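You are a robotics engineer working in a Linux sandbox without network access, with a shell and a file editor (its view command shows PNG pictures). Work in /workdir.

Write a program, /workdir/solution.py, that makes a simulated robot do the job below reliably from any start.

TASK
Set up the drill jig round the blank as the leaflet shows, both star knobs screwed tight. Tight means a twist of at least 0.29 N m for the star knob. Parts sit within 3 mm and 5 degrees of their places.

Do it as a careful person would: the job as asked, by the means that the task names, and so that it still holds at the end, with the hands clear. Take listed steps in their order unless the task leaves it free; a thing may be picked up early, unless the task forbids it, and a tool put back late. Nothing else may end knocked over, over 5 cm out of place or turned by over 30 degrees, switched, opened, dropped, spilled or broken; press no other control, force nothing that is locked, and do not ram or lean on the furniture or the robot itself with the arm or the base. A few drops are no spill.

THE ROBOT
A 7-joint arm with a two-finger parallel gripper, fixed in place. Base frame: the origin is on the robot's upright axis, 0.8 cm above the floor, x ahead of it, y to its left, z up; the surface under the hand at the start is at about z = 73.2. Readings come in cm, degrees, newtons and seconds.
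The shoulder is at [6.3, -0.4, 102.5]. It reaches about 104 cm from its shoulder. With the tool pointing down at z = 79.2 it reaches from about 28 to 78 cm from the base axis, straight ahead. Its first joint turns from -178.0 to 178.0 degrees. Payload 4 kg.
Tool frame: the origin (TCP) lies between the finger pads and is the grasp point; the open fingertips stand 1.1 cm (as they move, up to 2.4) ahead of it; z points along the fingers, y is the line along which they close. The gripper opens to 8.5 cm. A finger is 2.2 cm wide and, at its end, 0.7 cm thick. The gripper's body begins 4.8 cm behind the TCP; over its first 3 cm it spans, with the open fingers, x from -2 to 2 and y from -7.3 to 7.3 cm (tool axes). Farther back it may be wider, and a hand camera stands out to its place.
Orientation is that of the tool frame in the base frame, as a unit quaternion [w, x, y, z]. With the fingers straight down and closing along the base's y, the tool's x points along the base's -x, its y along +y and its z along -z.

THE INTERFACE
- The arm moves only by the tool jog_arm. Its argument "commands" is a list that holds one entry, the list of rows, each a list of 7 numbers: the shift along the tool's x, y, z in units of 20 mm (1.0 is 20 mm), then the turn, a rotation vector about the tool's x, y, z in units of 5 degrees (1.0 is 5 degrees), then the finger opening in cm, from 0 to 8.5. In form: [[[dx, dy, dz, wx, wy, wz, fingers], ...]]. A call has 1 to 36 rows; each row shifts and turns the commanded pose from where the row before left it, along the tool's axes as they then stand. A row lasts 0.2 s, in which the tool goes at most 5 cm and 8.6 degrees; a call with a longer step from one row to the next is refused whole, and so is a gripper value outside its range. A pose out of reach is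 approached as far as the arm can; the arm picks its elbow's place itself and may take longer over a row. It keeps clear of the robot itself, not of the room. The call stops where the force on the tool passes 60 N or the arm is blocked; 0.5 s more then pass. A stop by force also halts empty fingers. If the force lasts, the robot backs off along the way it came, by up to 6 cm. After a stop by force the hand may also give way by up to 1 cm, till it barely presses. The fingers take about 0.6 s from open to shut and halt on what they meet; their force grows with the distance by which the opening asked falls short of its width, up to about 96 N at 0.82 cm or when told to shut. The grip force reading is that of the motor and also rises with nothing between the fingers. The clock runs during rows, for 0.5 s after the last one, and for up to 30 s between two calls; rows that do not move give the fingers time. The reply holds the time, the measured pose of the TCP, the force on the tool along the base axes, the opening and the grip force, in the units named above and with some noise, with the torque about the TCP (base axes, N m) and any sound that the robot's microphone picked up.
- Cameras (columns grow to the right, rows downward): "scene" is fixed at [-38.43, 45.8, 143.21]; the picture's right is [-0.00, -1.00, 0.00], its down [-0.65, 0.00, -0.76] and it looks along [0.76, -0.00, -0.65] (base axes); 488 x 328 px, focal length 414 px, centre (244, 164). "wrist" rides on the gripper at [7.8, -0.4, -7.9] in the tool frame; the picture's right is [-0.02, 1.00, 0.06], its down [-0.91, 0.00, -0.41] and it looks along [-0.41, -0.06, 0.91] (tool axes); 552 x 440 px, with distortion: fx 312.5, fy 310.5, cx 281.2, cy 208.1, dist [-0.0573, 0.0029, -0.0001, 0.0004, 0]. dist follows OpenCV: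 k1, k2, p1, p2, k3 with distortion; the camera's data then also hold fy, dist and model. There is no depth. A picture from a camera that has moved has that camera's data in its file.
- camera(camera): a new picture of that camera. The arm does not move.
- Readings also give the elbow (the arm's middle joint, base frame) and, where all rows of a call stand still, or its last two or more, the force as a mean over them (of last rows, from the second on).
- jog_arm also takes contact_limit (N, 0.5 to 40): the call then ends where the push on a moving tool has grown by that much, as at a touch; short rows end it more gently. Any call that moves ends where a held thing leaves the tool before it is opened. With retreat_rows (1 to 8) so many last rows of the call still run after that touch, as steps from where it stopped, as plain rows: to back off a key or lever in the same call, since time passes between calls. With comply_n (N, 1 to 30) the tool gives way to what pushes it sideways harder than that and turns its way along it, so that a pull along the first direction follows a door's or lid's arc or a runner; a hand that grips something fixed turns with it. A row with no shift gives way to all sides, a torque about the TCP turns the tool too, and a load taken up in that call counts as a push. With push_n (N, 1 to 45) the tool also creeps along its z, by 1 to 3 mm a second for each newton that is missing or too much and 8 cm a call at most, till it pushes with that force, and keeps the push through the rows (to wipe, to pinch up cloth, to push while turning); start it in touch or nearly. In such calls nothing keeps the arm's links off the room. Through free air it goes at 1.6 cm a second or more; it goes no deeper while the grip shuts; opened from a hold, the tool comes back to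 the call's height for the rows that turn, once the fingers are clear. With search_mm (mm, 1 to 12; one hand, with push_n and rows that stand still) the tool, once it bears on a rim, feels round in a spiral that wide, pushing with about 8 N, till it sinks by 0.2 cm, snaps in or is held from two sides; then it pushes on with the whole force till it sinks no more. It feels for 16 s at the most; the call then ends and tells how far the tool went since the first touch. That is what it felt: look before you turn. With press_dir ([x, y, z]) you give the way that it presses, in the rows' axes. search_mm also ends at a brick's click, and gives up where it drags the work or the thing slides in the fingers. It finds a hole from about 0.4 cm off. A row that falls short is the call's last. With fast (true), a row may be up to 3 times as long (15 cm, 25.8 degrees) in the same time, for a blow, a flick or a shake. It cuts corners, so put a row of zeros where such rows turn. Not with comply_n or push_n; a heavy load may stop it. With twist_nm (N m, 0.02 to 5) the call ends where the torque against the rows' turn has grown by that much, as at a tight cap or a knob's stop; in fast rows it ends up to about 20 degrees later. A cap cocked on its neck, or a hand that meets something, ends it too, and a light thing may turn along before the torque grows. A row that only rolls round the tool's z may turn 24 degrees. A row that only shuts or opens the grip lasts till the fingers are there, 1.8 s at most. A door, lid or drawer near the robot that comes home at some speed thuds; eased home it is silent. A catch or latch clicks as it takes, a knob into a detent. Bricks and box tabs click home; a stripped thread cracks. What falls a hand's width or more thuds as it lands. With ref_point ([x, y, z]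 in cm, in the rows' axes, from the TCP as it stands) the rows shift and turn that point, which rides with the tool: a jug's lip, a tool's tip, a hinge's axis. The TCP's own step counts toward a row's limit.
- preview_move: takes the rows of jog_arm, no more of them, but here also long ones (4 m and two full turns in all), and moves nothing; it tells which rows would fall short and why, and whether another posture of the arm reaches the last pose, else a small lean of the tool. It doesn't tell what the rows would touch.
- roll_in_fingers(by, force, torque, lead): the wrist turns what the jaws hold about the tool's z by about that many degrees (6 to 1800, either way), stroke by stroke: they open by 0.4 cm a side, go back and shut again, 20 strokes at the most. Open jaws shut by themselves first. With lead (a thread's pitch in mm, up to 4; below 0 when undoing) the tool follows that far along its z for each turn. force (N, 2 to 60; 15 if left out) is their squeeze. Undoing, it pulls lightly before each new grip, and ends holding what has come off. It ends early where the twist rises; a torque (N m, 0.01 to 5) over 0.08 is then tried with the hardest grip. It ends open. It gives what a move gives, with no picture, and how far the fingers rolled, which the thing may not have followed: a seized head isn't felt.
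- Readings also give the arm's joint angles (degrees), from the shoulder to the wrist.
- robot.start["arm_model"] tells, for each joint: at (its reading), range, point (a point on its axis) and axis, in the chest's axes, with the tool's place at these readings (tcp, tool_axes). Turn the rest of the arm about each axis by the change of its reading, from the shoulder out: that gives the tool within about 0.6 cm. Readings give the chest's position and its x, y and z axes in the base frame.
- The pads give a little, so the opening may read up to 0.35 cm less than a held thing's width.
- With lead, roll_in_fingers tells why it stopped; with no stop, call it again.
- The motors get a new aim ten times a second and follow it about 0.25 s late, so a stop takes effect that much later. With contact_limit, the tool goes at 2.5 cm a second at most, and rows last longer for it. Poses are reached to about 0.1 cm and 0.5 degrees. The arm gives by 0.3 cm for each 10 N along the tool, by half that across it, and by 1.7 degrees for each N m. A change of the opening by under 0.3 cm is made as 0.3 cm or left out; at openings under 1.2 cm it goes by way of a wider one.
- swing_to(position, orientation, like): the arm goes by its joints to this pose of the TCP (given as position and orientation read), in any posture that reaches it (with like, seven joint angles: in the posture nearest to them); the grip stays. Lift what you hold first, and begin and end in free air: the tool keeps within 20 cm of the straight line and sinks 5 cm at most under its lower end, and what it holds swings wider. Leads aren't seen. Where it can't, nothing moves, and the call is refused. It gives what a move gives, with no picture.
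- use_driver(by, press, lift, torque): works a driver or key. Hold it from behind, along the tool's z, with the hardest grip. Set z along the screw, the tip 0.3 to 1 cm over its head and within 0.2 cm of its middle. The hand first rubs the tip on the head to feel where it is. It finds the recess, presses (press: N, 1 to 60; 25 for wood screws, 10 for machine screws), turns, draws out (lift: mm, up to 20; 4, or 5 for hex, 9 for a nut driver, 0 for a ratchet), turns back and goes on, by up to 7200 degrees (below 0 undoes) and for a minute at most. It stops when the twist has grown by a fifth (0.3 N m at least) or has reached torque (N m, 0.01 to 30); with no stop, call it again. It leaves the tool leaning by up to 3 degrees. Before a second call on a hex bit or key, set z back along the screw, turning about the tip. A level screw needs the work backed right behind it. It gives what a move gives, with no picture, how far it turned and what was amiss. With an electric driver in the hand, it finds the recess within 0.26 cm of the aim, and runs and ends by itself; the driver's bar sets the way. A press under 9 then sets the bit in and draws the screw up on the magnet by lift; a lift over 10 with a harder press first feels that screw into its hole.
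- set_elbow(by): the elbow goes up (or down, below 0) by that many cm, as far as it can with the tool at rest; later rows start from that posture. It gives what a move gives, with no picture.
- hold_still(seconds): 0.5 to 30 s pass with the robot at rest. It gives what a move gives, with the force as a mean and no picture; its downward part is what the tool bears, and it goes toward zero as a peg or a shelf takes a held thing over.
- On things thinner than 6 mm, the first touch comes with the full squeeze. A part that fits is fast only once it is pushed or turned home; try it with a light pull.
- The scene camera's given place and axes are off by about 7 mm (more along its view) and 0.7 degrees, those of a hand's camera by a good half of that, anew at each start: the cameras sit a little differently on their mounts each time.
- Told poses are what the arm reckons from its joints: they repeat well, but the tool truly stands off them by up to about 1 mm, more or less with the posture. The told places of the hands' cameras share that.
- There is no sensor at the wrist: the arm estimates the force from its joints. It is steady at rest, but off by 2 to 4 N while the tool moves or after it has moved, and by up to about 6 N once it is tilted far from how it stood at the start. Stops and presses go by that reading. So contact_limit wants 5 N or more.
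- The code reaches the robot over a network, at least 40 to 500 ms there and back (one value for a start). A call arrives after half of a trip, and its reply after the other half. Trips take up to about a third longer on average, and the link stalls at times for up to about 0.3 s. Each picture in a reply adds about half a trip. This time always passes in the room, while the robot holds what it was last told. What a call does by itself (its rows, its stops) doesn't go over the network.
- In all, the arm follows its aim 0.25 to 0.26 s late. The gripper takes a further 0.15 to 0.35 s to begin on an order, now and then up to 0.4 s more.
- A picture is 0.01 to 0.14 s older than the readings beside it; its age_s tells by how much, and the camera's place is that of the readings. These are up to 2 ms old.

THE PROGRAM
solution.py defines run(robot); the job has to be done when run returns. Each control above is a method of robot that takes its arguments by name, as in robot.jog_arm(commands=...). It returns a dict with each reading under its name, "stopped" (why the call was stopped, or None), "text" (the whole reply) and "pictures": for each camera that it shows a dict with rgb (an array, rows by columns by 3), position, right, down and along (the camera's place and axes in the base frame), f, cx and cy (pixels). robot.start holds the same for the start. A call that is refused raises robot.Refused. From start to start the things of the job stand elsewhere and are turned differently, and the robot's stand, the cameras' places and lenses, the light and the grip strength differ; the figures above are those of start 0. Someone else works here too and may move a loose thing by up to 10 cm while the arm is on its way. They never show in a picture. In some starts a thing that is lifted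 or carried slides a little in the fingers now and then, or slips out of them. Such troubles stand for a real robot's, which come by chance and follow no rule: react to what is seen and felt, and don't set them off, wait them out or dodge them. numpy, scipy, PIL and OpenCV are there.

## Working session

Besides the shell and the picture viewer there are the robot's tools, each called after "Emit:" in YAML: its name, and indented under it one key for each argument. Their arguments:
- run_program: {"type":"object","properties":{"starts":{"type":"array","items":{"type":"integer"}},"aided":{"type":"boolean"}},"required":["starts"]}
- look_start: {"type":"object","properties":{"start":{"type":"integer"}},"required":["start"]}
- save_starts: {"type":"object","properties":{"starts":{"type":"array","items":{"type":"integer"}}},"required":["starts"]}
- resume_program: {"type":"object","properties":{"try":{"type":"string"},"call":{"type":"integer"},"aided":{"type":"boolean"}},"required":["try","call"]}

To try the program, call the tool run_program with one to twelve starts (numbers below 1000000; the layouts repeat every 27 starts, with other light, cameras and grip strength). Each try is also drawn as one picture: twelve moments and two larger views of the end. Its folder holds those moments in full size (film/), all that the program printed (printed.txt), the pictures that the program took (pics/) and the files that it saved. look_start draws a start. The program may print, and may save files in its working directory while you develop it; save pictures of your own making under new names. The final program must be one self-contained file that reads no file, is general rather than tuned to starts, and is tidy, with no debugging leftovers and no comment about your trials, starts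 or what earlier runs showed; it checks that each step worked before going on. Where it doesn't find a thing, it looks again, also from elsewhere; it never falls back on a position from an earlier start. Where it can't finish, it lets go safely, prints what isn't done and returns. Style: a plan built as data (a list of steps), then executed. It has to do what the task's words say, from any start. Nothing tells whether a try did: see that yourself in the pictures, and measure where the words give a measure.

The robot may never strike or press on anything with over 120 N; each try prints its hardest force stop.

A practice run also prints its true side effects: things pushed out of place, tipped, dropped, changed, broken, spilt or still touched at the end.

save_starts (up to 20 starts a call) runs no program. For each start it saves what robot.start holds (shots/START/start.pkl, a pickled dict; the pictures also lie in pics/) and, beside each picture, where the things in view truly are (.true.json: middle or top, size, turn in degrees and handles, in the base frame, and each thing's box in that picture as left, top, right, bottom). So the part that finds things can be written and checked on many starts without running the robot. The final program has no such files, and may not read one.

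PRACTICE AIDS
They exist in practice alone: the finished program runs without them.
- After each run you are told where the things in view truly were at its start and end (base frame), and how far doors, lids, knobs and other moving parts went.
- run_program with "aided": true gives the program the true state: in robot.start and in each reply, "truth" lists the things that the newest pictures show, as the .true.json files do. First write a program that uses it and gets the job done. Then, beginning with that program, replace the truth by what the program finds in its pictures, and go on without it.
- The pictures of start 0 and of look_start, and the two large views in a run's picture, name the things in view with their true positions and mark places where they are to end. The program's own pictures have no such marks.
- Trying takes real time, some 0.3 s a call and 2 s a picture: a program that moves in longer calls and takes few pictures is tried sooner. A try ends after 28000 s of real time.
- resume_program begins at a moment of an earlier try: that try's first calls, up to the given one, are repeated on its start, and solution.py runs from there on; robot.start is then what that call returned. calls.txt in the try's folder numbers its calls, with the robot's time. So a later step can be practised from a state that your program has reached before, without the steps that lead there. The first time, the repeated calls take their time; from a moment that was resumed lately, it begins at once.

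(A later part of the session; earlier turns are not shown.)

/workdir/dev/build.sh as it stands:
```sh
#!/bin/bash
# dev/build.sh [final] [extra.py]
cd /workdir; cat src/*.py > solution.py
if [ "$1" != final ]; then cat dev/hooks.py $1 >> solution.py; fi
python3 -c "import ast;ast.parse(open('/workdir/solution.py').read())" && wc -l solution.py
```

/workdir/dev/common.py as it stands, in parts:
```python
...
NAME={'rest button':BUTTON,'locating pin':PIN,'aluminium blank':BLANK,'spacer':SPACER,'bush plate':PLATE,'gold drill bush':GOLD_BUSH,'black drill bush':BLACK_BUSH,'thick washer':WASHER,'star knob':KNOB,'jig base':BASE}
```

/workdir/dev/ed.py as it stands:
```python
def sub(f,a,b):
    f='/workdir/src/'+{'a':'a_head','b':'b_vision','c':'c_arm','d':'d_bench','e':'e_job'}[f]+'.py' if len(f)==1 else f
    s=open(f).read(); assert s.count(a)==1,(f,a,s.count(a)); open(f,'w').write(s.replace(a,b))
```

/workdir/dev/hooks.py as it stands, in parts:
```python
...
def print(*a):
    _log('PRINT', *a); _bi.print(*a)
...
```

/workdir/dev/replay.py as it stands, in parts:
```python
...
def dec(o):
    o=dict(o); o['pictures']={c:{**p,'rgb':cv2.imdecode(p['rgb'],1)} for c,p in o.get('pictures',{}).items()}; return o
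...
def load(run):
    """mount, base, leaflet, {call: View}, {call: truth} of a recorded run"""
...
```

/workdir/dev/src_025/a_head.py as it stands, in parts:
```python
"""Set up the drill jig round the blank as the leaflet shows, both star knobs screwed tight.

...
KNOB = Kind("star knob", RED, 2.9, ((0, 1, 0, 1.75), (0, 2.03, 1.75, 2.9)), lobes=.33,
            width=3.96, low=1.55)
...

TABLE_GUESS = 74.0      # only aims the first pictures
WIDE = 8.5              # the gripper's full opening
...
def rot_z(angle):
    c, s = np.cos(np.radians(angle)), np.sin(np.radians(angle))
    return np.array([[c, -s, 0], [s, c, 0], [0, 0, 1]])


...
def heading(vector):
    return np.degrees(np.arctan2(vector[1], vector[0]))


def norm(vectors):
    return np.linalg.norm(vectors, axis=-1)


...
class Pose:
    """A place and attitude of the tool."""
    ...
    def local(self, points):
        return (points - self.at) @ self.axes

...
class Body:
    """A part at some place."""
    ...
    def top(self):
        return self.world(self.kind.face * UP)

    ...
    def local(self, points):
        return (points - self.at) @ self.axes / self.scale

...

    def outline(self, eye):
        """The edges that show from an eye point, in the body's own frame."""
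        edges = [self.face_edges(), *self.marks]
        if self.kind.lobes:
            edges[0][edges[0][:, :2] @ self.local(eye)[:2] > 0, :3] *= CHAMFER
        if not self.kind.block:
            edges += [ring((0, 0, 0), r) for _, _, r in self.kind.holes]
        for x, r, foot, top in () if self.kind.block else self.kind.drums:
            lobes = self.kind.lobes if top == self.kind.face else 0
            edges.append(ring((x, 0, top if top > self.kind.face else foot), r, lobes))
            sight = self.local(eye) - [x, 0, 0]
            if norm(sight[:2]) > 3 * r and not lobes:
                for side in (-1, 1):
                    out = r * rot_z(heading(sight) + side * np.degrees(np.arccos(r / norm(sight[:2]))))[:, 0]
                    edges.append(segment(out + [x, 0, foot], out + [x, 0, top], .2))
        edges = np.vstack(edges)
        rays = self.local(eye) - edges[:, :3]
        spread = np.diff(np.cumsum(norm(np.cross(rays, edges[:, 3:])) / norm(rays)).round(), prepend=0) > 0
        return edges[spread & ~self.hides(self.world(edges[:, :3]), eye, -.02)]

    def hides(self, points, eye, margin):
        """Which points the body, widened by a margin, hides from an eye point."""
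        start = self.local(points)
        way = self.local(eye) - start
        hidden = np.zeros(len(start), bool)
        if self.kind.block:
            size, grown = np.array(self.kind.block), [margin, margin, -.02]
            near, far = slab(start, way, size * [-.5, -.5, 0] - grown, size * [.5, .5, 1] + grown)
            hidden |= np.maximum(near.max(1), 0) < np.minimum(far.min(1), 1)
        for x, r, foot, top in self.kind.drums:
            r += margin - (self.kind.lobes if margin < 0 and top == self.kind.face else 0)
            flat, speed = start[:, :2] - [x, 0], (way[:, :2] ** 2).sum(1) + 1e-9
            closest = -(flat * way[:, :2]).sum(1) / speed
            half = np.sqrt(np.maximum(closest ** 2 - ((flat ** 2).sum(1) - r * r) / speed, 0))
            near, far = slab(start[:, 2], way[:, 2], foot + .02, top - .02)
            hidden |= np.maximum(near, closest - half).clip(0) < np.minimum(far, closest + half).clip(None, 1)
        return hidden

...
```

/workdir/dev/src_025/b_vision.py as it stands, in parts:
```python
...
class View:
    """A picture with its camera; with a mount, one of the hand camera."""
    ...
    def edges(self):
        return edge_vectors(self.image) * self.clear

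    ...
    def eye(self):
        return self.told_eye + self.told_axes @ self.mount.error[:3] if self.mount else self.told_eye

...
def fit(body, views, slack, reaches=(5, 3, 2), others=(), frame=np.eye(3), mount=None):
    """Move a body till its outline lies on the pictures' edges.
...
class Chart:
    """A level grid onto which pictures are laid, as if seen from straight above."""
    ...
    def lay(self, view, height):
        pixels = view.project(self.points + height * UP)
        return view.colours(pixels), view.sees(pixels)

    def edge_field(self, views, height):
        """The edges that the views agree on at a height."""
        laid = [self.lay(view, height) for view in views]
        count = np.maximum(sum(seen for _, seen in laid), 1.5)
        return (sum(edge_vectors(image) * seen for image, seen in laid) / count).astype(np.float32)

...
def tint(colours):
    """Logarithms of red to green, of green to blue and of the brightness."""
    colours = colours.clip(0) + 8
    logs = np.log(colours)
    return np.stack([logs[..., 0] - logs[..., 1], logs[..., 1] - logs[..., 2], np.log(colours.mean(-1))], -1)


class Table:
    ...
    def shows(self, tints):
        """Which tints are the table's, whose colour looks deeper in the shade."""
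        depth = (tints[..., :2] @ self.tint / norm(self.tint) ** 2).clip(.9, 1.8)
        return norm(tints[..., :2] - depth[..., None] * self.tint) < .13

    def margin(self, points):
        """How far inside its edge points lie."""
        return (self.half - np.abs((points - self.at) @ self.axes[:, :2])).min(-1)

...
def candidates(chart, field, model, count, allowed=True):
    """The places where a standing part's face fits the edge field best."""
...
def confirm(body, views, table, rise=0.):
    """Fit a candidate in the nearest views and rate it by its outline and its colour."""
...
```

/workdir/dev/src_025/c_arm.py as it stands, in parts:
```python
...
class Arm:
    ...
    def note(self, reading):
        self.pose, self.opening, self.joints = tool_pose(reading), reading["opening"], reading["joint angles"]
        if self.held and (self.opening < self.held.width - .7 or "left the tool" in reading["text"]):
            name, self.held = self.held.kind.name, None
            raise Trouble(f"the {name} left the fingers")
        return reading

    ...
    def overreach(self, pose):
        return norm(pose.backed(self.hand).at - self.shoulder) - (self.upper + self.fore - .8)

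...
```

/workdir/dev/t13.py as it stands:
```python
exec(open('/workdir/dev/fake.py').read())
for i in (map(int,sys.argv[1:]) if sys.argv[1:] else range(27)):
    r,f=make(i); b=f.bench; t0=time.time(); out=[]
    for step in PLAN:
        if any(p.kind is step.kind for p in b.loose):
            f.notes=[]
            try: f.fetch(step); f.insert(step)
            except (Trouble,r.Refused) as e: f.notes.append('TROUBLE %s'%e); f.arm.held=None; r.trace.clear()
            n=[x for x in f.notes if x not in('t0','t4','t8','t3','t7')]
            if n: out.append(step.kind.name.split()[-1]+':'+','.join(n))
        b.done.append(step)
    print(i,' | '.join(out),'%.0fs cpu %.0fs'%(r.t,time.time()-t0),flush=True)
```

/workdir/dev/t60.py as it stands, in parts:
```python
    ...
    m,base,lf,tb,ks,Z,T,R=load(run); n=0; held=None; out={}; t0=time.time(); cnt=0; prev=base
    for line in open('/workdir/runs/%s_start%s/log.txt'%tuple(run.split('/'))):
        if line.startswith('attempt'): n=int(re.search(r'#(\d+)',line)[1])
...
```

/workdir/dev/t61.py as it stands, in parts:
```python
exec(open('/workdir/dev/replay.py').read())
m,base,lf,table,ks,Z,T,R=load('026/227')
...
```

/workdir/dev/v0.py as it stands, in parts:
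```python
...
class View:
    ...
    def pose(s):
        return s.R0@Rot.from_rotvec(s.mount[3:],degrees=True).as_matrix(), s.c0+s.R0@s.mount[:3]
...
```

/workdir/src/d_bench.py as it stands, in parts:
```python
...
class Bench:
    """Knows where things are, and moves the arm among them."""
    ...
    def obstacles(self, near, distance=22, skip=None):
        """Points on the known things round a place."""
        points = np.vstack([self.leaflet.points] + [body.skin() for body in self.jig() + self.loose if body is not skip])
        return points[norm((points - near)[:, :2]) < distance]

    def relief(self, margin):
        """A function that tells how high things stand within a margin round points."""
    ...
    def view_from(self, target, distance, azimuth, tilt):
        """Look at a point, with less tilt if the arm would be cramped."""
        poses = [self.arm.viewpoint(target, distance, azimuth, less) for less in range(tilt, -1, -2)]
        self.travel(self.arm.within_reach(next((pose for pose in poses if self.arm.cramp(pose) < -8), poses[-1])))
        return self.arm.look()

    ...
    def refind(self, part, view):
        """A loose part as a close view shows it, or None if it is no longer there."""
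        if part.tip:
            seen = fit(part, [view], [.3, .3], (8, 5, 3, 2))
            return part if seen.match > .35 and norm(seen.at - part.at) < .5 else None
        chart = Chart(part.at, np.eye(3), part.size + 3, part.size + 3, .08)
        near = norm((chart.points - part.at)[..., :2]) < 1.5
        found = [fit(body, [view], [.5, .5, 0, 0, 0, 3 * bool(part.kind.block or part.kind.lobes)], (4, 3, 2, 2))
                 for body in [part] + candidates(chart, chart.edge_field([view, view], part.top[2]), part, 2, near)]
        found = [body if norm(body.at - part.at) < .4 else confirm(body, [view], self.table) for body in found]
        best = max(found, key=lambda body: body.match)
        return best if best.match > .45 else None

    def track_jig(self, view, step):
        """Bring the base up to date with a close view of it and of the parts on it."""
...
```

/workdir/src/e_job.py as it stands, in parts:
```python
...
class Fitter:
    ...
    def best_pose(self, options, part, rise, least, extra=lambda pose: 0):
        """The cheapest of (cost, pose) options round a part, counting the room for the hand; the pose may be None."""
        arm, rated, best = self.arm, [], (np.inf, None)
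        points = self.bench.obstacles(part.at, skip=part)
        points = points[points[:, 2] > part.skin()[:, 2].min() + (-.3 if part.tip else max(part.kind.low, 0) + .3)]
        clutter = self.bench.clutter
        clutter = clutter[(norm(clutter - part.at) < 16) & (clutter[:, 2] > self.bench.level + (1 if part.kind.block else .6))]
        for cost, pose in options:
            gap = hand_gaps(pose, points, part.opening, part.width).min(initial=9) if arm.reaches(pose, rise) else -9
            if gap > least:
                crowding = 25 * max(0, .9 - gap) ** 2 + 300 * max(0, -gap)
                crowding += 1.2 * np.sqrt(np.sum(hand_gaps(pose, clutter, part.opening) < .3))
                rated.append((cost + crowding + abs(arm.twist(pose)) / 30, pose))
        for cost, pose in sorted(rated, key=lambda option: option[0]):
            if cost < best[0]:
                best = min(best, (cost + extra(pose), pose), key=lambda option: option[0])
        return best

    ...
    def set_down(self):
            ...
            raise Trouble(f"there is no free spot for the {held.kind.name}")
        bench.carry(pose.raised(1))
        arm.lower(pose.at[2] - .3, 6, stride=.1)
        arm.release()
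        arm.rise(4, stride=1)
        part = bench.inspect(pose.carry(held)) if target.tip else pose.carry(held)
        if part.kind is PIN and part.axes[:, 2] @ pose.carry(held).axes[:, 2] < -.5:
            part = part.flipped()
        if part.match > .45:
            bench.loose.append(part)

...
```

```bash
cd /workdir && cat > dev/t63.py <<'E'
exec(open('/workdir/dev/replay.py').read())
import re,inspect
src=open('/workdir/src/a_head.py').read()
import textwrap
code=textwrap.dedent(src[src.index('    def outline(self, eye)'):src.index('    def hides(self')])
def variant(k):
    g=dict(globals()); exec(code.replace('[:2] > 0, :3]','[:2] > %s, :3]'%k),g); return g['outline']
VAR=[variant(k) for k in (0,4,8)]
def best(part,view,table):
    chart = Chart(part.at, np.eye(3), part.size + 3, part.size + 3, .08)
    near = norm((chart.points - part.at)[..., :2]) < 1.5
    found = [fit(body, [view], [.5, .5, 0, 0, 0, 3 * bool(part.kind.block or part.kind.lobes)], (4, 3, 2, 2))
             for body in [part] + candidates(chart, chart.edge_field([view, view], part.top[2]), part, 2, near)]
    found = [body if norm(body.at - part.at) < .4 else confirm(body, [view], table) for body in found]
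    return max(found, key=lambda body: body.match)
K={k.name:k for k in NAME.values()}
for run in sys.argv[1:]:
    m,base,lf,table,ks,Z,T,R=load(run); L=open('/workdir/runs/%s_start%s/log.txt'%tuple(run.split('/'))).read().split('\n'); out=[]
    for i,l in enumerate(L):
        mm=re.match(r'\s+refind <([a-z ]+) \[(.*?)\] y([-\d.]+) t([\d.]+) m[-\d.]+> view => (None|<)',l)
        if mm and float(mm[4])==0 and (mm[5]=='None' or mm[1]=='star knob'):
            n=int(L[i-1].split()[0]); part=replace(base,kind=K[mm[1]],at=np.array(mm[2].split(),float),axes=rot_z(float(mm[3])))
            v=View(dec(R[n][2])['pictures']['wrist'],m,R[n-1][2]['opening']); r=[]
            for f in VAR if mm[1]=='star knob' else VAR[:1]:
                Body.outline=f; b=best(part,v,table); r.append('%.2f'%b.match)
            Body.outline=VAR[0]
            out.append('%s%s d%.0f %s'%(mm[1][:6],'*'*(mm[5]=='None'),norm(part.local(v.eye)[:2]),'/'.join(r)))
    print(run,' | '.join(out[:4]),flush=True)
E
(python3 dev/t63.py 026/227 024/200 025/212 025/219 025/220 025/221 024/203 > /tmp/o1.txt &  python3 dev/t63.py 025/222 026/232 026/233 026/234 026/230 026/224 026/226 > /tmp/o2.txt; wait); cat /tmp/o1.txt /tmp/o2.txt
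```

```text
026/227 star k d7 0.68/0.67/0.66 | star k* d2 0.42/0.50/0.52 | star k* d2 0.42/0.50/0.51 | star k* d2 0.42/0.50/0.53
024/200 star k d8 0.69/0.67/0.66 | star k* d2 0.39/0.48/0.54 | star k d3 0.45/0.48/0.59 | star k d8 0.58/0.57/0.55
025/212 locati* d8 0.11 | star k d8 0.69/0.67/0.65 | star k d8 0.76/0.75/0.75
025/219 rest b* d8 0.17 | star k d8 0.78/0.78/0.77 | star k d9 0.77/0.77/0.77
025/220 spacer* d7 0.02 | star k d7 0.68/0.65/0.61 | star k d8 0.79/0.75/0.68
025/221 rest b* d8 0.10 | star k d9 0.76/0.73/0.72 | star k d7 0.84/0.80/0.77
024/203 star k d9 0.83/0.80/0.76 | star k d8 0.84/0.80/0.77
025/222 locati* d8 0.12 | star k d8 0.62/0.57/0.54 | star k d7 0.78/0.74/0.69
026/232 spacer* d7 0.03 | star k d8 0.79/0.74/0.69 | star k d2 0.55/0.61/0.61 | star k d8 0.77/0.73/0.71
026/233 blank* d7 0.11 | star k d7 0.74/0.72/0.71 | star k d7 0.78/0.74/0.74
026/234 rest b* d7 0.04 | star k d7 0.83/0.78/0.76 | star k d7 0.71/0.71/0.70 | star k d7 0.79/0.74/0.72
026/230 star k d8 0.81/0.78/0.74 | star k d7 0.82/0.79/0.75
026/224 star k d3 0.63/0.64/0.58 | star k d8 0.77/0.73/0.68 | star k d8 0.76/0.73/0.66
026/226 star k d9 0.79/0.76/0.73 | star k d9 0.78/0.77/0.74
```

```bash
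cd /workdir && python3 - <<'E'
exec(open('dev/ed.py').read())
sub('a',"        if self.kind.lobes:\n            edges[0]","        if self.kind.lobes and norm(self.local(eye)[:2]) > 3:\n            edges[0]")
sub('d',"        return best if best.match > .45 else None\n\n    def track_jig","        return best if best.match > .3 else None\n\n    def track_jig")
E
cat > dev/t64.py <<'E'
import re,glob,collections,numpy as np
D=collections.defaultdict(list); P=collections.Counter()
for f in sorted(glob.glob('runs/02[4-9]_start*/log.txt')):
    for l in open(f):
        m=re.match(r'\s+track_jig view (#\d+:[a-z ]+?) =>.*? m([-\d.]+)>',l)
        if m: D[m[1].split(':')[1]].append(float(m[2]))
        if l.startswith('PRINT Pic'): P[l.split(': ')[1].strip()]+=1
for k,v in D.items(): print(k,len(v),np.sort(v)[:5],np.median(v))
for k,v in P.most_common(): print(v,k)
E
python3 dev/t64.py
cat > dev/t65.py <<'E'
exec(open('/workdir/dev/replay.py').read())
for run,ns in (('026/227',(382,410)),):
    m,base,lf,table,ks,Z,T,R=load(run); b=Bench(None); b.table=table
    for n in ns:
        v=View(dec(R[n][2])['pictures']['wrist'],m,6.5)
        r=b.refind(replace(base,kind=KNOB,at=np.array([74.96,50.79,base.at[2]]),axes=rot_z(20)),v); print(r.at,r.match)
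E
python3 dev/t65.py
```

```text
rest button 96 [0.77 0.79 0.81 0.81 0.81] 0.9
locating pin 49 [0.81 0.81 0.83 0.83 0.83] 0.89
blank 48 [0.98 0.98 0.98 0.99 0.99] 1.0
spacer 98 [0.81 0.82 0.86 0.87 0.87] 0.96
bush plate 48 [0.85 0.9  0.94 0.95 0.95] 0.99
gold bush 97 [0.76 0.78 0.79 0.79 0.8 ] 0.88
black bush 96 [0.67 0.76 0.77 0.78 0.79] 0.86
washer 96 [0.66 0.72 0.72 0.73 0.73] 0.87
star knob 359 [0.68 0.71 0.72 0.72 0.72] 0.85
9 the star knob is not where it was.
3 the spacer left the fingers.
3 the rest button left the fingers.
3 the rest button is not where it was.
2 the locating pin is not where it was.
2 the spacer is not where it was.
2 the gold bush left the fingers.
1 the star knob is not in its seat.
1 the black bush left the fingers.
1 the bush plate left the fingers.
1 the star knob is +0.3 cm off its height.
1 the locating pin left the fingers.
1 the blank left the fingers.
1 the fingers missed the gold bush.
1 the blank is not where it was.
1 the star knob left the fingers.
[74.98 50.8  73.01] 0.518878502786093
[74.92 50.78 73.01] 0.5009272017246792
```

```bash
cd /workdir && cat src/c_arm.py; grep -n -E "^(attempt #15|pick|drag|set_down|insert|tighten|PRINT)" runs/024_start200/log.txt | tail -14 | cut -c1-150
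```

```text
# ---------------------------------------------------------------- the arm

WRIST = ((3.9, -7.5), (4.8, -13))   # its radius behind a z of the tool
BUMPS = (((8.3, 0, -9), 3), ((6, 3, -13.5), 2.4), ((6, -3, -13.5), 2.4), ((-3.6, 0, -9.3), 2.8))  # balls round the cameras and a plug


def hand_axes(azimuth, tilt=0., lean=0.):
    """Fingers down, the camera toward the azimuth; tilt swings the fingers that way, lean across it."""
    return Rotation.from_euler("ZYX", [azimuth, -tilt, lean + 180], degrees=True).as_matrix()


def hand_angles(axes):
    azimuth, pitch, roll = Rotation.from_matrix(axes).as_euler("ZYX", degrees=True)
    return np.array([azimuth, -pitch, wrap(roll - 180)])


def hand_boxes(opening):
    """The gripper as boxes in the tool's frame: half their size in x and y, and their front in z."""
    pad, tip = opening / 2, tip_reach(opening)
    return ((1.1, pad + .75, tip), (1.1, pad + 1.4, tip - .8), (1.1, pad + 2.2, tip - 2.2),
            (2, pad + 3.2, tip - 3.6), (2, pad / 2 + 5.2, -3.6), (2, pad / 4.5 + 6.4, -5))


@cache
def hand_skin(opening):
    """Points on the hand, in the tool's frame."""
    points = [[i * x, j * y, z] for x, y, z in hand_boxes(opening) for i in (-1, 0, 1) for j in (-1, 1)]
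    points += product((-2, 2), np.arange(-4.5, 5, 1.8), (-4.8, -7))
    rings = [ring((z - back) * UP, radius) for radius, z in WRIST for back in (0, 2.5, 5)]
    rings += [ring(centre + size * np.sin(a) * UP, size * np.cos(a)) for centre, size in BUMPS for a in (.2, .8, 1.3)]
    return np.vstack([points, np.vstack(rings)[::7, :3]])


def hand_gaps(pose, points, opening, width=None):
    """How far points are from the hand, with its fingers anywhere between an opening and a width."""
    p = pose.local(points)
    x, y, z = np.abs(p[:, 0]), np.abs(p[:, 1]), p[:, 2]
    between = np.minimum((width or opening) / 2 - y, z + 5)
    gaps = [np.max([x - half, y - far, z - front, -8.8 - z, between], 0) for half, far, front in hand_boxes(opening)]
    gaps += [np.maximum(np.hypot(x, y) - radius, z - front) for radius, front in WRIST]
    return np.min(gaps + [norm(p - centre) - size for centre, size in BUMPS], 0)


class Arm:
    """Moves the tool and keeps what it holds, in the tool's frame."""

    def __init__(self, robot):
        self.robot, self.held, self.fingers = robot, None, WIDE
        self.note(robot.start)
        self.mount = Mount(robot.start, robot.start["pictures"]["wrist"])
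        model = robot.start["arm_model"]
        joints = np.array(model["point"])
        self.shoulder = np.array([*joints[0, :2], joints[1, 2]]) + robot.start["chest position"]
        self.upper, self.fore, self.hand = norm(np.diff([*joints[1::2], model["tcp"]], axis=0))

    def note(self, reading):
        self.pose, self.opening, self.joints = tool_pose(reading), reading["opening"], reading["joint angles"]
        if self.held and (self.opening < self.held.width - .7 or "left the tool" in reading["text"]):
            name, self.held = self.held.kind.name, None
            raise Trouble(f"the {name} left the fingers")
        return reading

    def bearing(self, point):
        return heading(point - self.shoulder)

    def overreach(self, pose):
        return norm(pose.backed(self.hand).at - self.shoulder) - (self.upper + self.fore - .8)

    def twist(self, pose):
        """How far the camera is turned from pointing away from the robot."""
        return wrap(heading(pose.axes[:, 0]) - self.bearing(pose.at))

    def cramp(self, pose):
        """By how many degrees a joint would go too far, or the wrist be too straight, with the elbow up."""
        wrist = pose.backed(self.hand).at - self.shoulder
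        upper, fore, span = self.upper, self.fore, norm(wrist)
        shoulder = arccos(wrist[2] / span) - arccos((upper ** 2 + span ** 2 - fore ** 2) / (2 * upper * span))
        elbow = arccos((span ** 2 - upper ** 2 - fore ** 2) / (2 * upper * fore))
        under, _, forearm = (rot_z(heading(wrist)) @ turn([0, shoulder + elbow, 0])).T @ pose.axes
        return max(6 - shoulder, elbow - 139, arccos(forearm[2]) - 111, arccos(under[2]) - 84, abs(heading(forearm)) - 150)

    def reaches(self, pose, rise=0.):
        near = max(self.overreach(pose), self.overreach(pose.raised(rise))) <= 0
        return near and abs(self.twist(pose)) < 125 and self.cramp(pose) < -5

    def within_reach(self, pose):
        """The pose, tilted less and drawn toward the robot as far as need be."""
        while self.cramp(pose) > 0 and pose.axes[2, 2] > -.99:
            pose = Pose(pose.at, turn(2 * np.cross(UP, pose.axes[:, 2])) @ pose.axes)
        while self.overreach(pose) > 0:
            pose = Pose(pose.at - .2 * rot_z(self.bearing(pose.at))[:, 0], pose.axes)
        return pose

    def plumb(self, point, ahead):
        """The pose with a point so far ahead of the TCP, the hand turned as now and as upright as the reach allows."""
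        level, upright = rot_z(self.bearing(point))[:, 1], hand_axes(heading(self.pose.axes[:, 0]))
        poses = [Pose(point, turn(-tilt * level) @ upright).backed(ahead) for tilt in np.arange(0, 20, .5)]
        return next((pose for pose in poses if self.overreach(pose) < 0), poses[-1])

    def path(self, goals, stride):
        """Poses a row apart that lead through the goals, turning the way that the last joint allows."""
        def numbers(pose):
            azimuth = self.bearing(pose.at) + middle + wrap(self.twist(pose) - middle)
            return np.array([*pose.at, azimuth, *hand_angles(pose.axes)[1:]])

        middle, poses = np.clip(wrap(self.twist(self.pose) - self.joints[6]), -40, 40), [self.pose]
        for goal in goals:
            a, b = numbers(poses[-1]), numbers(goal)
            count = int(max(norm((b - a)[:3]) / stride, np.abs(b - a)[3:].sum() / 8.2)) + 1
            poses += [Pose(x[:3], hand_axes(*x[3:])) for x in np.linspace(a, b, count + 1)[1:]]
        return poses

    def jog(self, rows, **options):
        rows = [[*map(float, row), float(self.fingers)] for row in rows]
        return self.note(self.robot.jog_arm(commands=[rows], **options))

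    def follow(self, goals, stride, **options):
        """Go through poses; tell why the tool was stopped, if it was."""
        poses = self.path(goals, stride)
        rows = [[*a.local(b.at) / 2, *Rotation.from_matrix(a.axes.T @ b.axes).as_rotvec(degrees=True) / 5]
                for a, b in zip(poses, poses[1:])]
        stops = (self.jog(rows[first:first + 36], **options)["stopped"] for first in range(0, len(rows), 36))
        return next(filter(None, stops), None)

    def move(self, *goals, stride=4.):
        """Go through poses in free air. After a push the arm's aim lies deeper than the tool, which takes a second go."""
        for rest in (goals, goals[-1:]):
            stopped = self.follow(rest, stride)
            if stopped:
                raise Trouble(f"the arm {stopped}")
            if not .4 < norm(self.pose.at - goals[-1].at) < 4.5:
                break
        if norm(self.pose.at - goals[-1].at) > .7:
            raise Trouble("the arm fell short of its goal")

    def touches(self, goal, force, stride=.14):
        """Go to a pose; tell whether a push of that force ended the move."""
        stride = max(stride, norm(goal.at - self.pose.at) / 35)
        return bool(self.follow([goal], stride, contact_limit=force))

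    def lower(self, height, force, stride=.14):
        """Go straight down to a height, or till the push has grown to a force."""
        self.touches(self.pose.raised(height - self.pose.at[2]), force, stride)

    def nudge(self, shift):
        return self.jog(np.tile([*shift @ self.pose.axes / 4, 0, 0, 0], (2, 1)))

    def bear_down(self, height, force):
        """Press down to a height or up to a force, steering against the arm's sideways give; then ease off."""
        start = aim = self.pose.at
        for _ in range(28):
            shift = (start - self.pose.at) * [1, 1, 0] - rot_z(self.bearing(start)) @ [.04, 0, .22]
            reading, aim = self.nudge(shift), aim + shift
            if reading["stopped"]:
                return
            if self.pose.at[2] < height or reading["wrist_force"][2] > force:
                break
        self.nudge(self.pose.at - aim)

    def rise(self, distance, stride=1.5):
        self.move(self.within_reach(self.pose.raised(distance)), stride=stride)

    def push(self, force, rows, **options):
        """Press straight down during rows."""
        return self.jog(rows, push_n=force, press_dir=(-UP @ self.pose.axes).tolist(), **options)

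    def right_elbow(self):
        """Bring the elbow back up if it has wandered sideways."""
        if abs(self.joints[2]) > 30:
            with suppress(self.robot.Refused):
                self.note(self.robot.set_elbow(by=30))

    def unfold(self):
        """If the shoulder or the wrist is folded over to its other side, draw the hand in, high up, and swing it back."""
        bearing = float(self.bearing(self.pose.at))
        if abs(wrap(self.joints[0] - bearing)) > 90 or self.joints[5] < 0:
            pose = Pose(self.shoulder + rot_z(bearing) @ [36, 0, 3], hand_axes(bearing))
            self.right_elbow()
            self.follow([pose], 4)
            orientation = np.roll(Rotation.from_matrix(pose.axes).as_quat(), 1).tolist()
            self.note(self.robot.swing_to(position=pose.at.tolist(), orientation=orientation, like=[bearing, 12, 0, 90, 0, 78, 0]))

    def grip(self, opening):
        """Drive the fingers to an opening and tell their force."""
        self.fingers = min(opening, WIDE)
        return self.jog(np.zeros((1, 6)))["grasp_force"]

    def release(self):
        self.held = None
        self.grip(self.opening + 1.1)

    def look(self):
        return View(self.robot.camera(camera="wrist")["pictures"]["wrist"], self.mount, self.opening)

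    def viewpoint(self, target, distance, azimuth, tilt):
        """The pose whose camera has a point in the middle of its picture."""
        axes = hand_axes(azimuth, tilt)
        return Pose(target - axes @ (distance * self.mount.axes[:, 2] + self.mount.at), axes)


434:insert #13:washer
449:pick <star knob [ 74.87 -10.54  73.  ] y-10.6 t0.0 m0.74> <[ 74.87 -10.54  76.86] [-70.56  -0.     0.  ]>
457:insert #14:star knob
470:tighten #14:star knob
544:attempt #15:star knob
545:pick <star knob [74.89 50.73 73.  ] y19.5 t0.0 m0.83> <[74.41 50.35 76.83] [37.48 28.    0.  ]>
550:PRINT Picture 9 of the leaflet: the star knob is not where it was.
579:attempt #15:star knob
580:pick <star knob [74.86 50.67 73.  ] y140.7 t0.0 m0.86> <[74.5  50.39 76.87] [38.65 24.    0.  ]>
588:set_down
593:pick <star knob [58.5  37.53 73.  ] y156.0 t0.0 m0.45> <[58.5  37.53 76.86] [36. -0.  0.]>
601:insert #15:star knob
613:tighten #15:star knob
721:PRINT The jig is set up and both knobs are tight.
```

```bash
cd /workdir && python3 - <<'E'
exec(open('dev/ed.py').read())
sub('e',"        if part.match > .45:\n            bench.loose.append(part)","        if part.match > .45 or not target.tip:\n            bench.loose.append(part)")
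E
awk 'length>124 {print FILENAME":"FNR": "length": "$0}' src/*.py
```

```text
src/b_vision.py:320: 125:         votes = sum(seen * (self.shows(tint(image)) - .5) for image, seen in (chart.lay(view, base.at[2]) for view in views))
src/b_vision.py:450: 126:         return Rotation.from_euler("ZYX", list(product(range(0, 180, 6), range(-28, 29, 14), (-25, 0, 25))), True).as_matrix()
src/b_vision.py:465: 127:         field = [cv2.warpAffine(cv2.GaussianBlur(plane, (0, 0), .5 / zoom), warp, (2 * half + 1,) * 2) for plane in view.edges]
src/c_arm.py:4: 134: BUMPS = (((8.3, 0, -9), 3), ((6, 3, -13.5), 2.4), ((6, -3, -13.5), 2.4), ((-3.6, 0, -9.3), 2.8))  # balls round the cameras and a plug
src/c_arm.py:181: 131:             self.note(self.robot.swing_to(position=pose.at.tolist(), orientation=orientation, like=[bearing, 12, 0, 90, 0, 78, 0]))
src/d_bench.py:48: 126:             tolls.append(1 + (lifts - lifts.min()) / 2 + brink + 10 * self.arm.overreach(Pose(places[-1], pose.axes)).clip(0))
src/d_bench.py:120: 125:             views.append(self.view_from(leaflet.at + leaflet.axes @ [depth, side, 0], 31, heading(leaflet.axes[:, 0]), tilt))
src/d_bench.py:153: 125:             guesses = [body for body in guesses if norm(body.middle - guess.middle) > 1.5 and body.match > guess.match - .15]
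src/d_bench.py:223: 125:         room = np.minimum(ndimage.distance_transform_edt(self.relief(.5)(spots) <= self.level), self.table.margin(spots) - 2)
src/e_job.py:50: 127:         clutter = clutter[(norm(clutter - part.at) < 16) & (clutter[:, 2] > self.bench.level + (1 if part.kind.block else .6))]
src/e_job.py:114: 126:             known, other = ((2.5 - part.distance(points - shift)).clip(0) for points in (bench.obstacles(top), bench.clutter))
```

```bash
cd /workdir && python3 - <<'E'
exec(open('dev/ed.py').read())
sub('b',"        votes = sum(seen * (self.shows(tint(image)) - .5) for image, seen in (chart.lay(view, base.at[2]) for view in views))\n",
"        laid = (chart.lay(view, base.at[2]) for view in views)\n        votes = sum(seen * (self.shows(tint(image)) - .5) for image, seen in laid)\n")
sub('b','''        return Rotation.from_euler("ZYX", list(product(range(0, 180, 6), range(-28, 29, 14), (-25, 0, 25))), True).as_matrix()
''','''        angles = product(range(0, 180, 6), range(-28, 29, 14), (-25, 0, 25))
        return Rotation.from_euler("ZYX", list(angles), degrees=True).as_matrix()
''')
sub('b',"warp, (2 * half + 1,) * 2) for plane in view.edges]","warp, (2 * half + 1,) * 2)\n                 for plane in view.edges]")
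sub('c',"""WRIST = ((3.9, -7.5), (4.8, -13))   # its radius behind a z of the tool
BUMPS = (((8.3, 0, -9), 3), ((6, 3, -13.5), 2.4), ((6, -3, -13.5), 2.4), ((-3.6, 0, -9.3), 2.8))  # balls round the cameras and a plug
""","""# In the tool's frame: the wrist's radius behind a z, and balls round the cameras and a plug.
WRIST = ((3.9, -7.5), (4.8, -13))
BUMPS = (((8.3, 0, -9), 3), ((6, 3, -13.5), 2.4), ((6, -3, -13.5), 2.4), ((-3.6, 0, -9.3), 2.8))
""")
sub('c',"            self.note(self.robot.swing_to(position=pose.at.tolist(), orientation=orientation, like=[bearing, 12, 0, 90, 0, 78, 0]))",
"            posture = [bearing, 12, 0, 90, 0, 78, 0]\n            self.note(self.robot.swing_to(position=pose.at.tolist(), orientation=orientation, like=posture))")
sub('d',"            tolls.append(1 + (lifts - lifts.min()) / 2 + brink + 10 * self.arm.overreach(Pose(places[-1], pose.axes)).clip(0))",
"            stretch = self.arm.overreach(Pose(places[-1], pose.axes)).clip(0)\n            tolls.append(1 + (lifts - lifts.min()) / 2 + brink + 10 * stretch)")
sub('d',"            views.append(self.view_from(leaflet.at + leaflet.axes @ [depth, side, 0], 31, heading(leaflet.axes[:, 0]), tilt))",
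"            target = leaflet.at + leaflet.axes @ [depth, side, 0]\n            views.append(self.view_from(target, 31, heading(leaflet.axes[:, 0]), tilt))")
sub('d',"            guesses = [body for body in guesses if norm(body.middle","            guesses = [body for body in guesses\n                       if norm(body.middle")
sub('d',"        room = np.minimum(ndimage.distance_transform_edt(self.relief(.5)(spots) <= self.level), self.table.margin(spots) - 2)",
"        bare = self.relief(.5)(spots) <= self.level\n        room = np.minimum(ndimage.distance_transform_edt(bare), self.table.margin(spots) - 2)")
sub('e',"""        clutter = self.bench.clutter
        clutter = clutter[(norm(clutter - part.at) < 16) & (clutter[:, 2] > self.bench.level + (1 if part.kind.block else .6))]
""","""        clutter = self.bench.clutter[norm(self.bench.clutter - part.at) < 16]
        clutter = clutter[clutter[:, 2] > self.bench.level + (1 if part.kind.block else .6)]
""")
sub('e',".clip(0) for points in (bench.obstacles(top), bench.clutter))",".clip(0)\n                            for points in (bench.obstacles(top), bench.clutter))")
E
dev/build.sh && python3 dev/t65.py && timeout 500 python3 dev/t13.py 11 | tail -3 | cut -c1-200; cp -r src dev/src_027
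```

```text
1854 solution.py
[74.98 50.8  73.01] 0.518878502786093
[74.92 50.78 73.01] 0.5009272017246792
11 button:pick h1.9 p9.0 CRAMP17 | bush:t24,STAGE | knob:pick h-0.0 p9.0 ,carry h0.1 p0.7  316s cpu 10s
```

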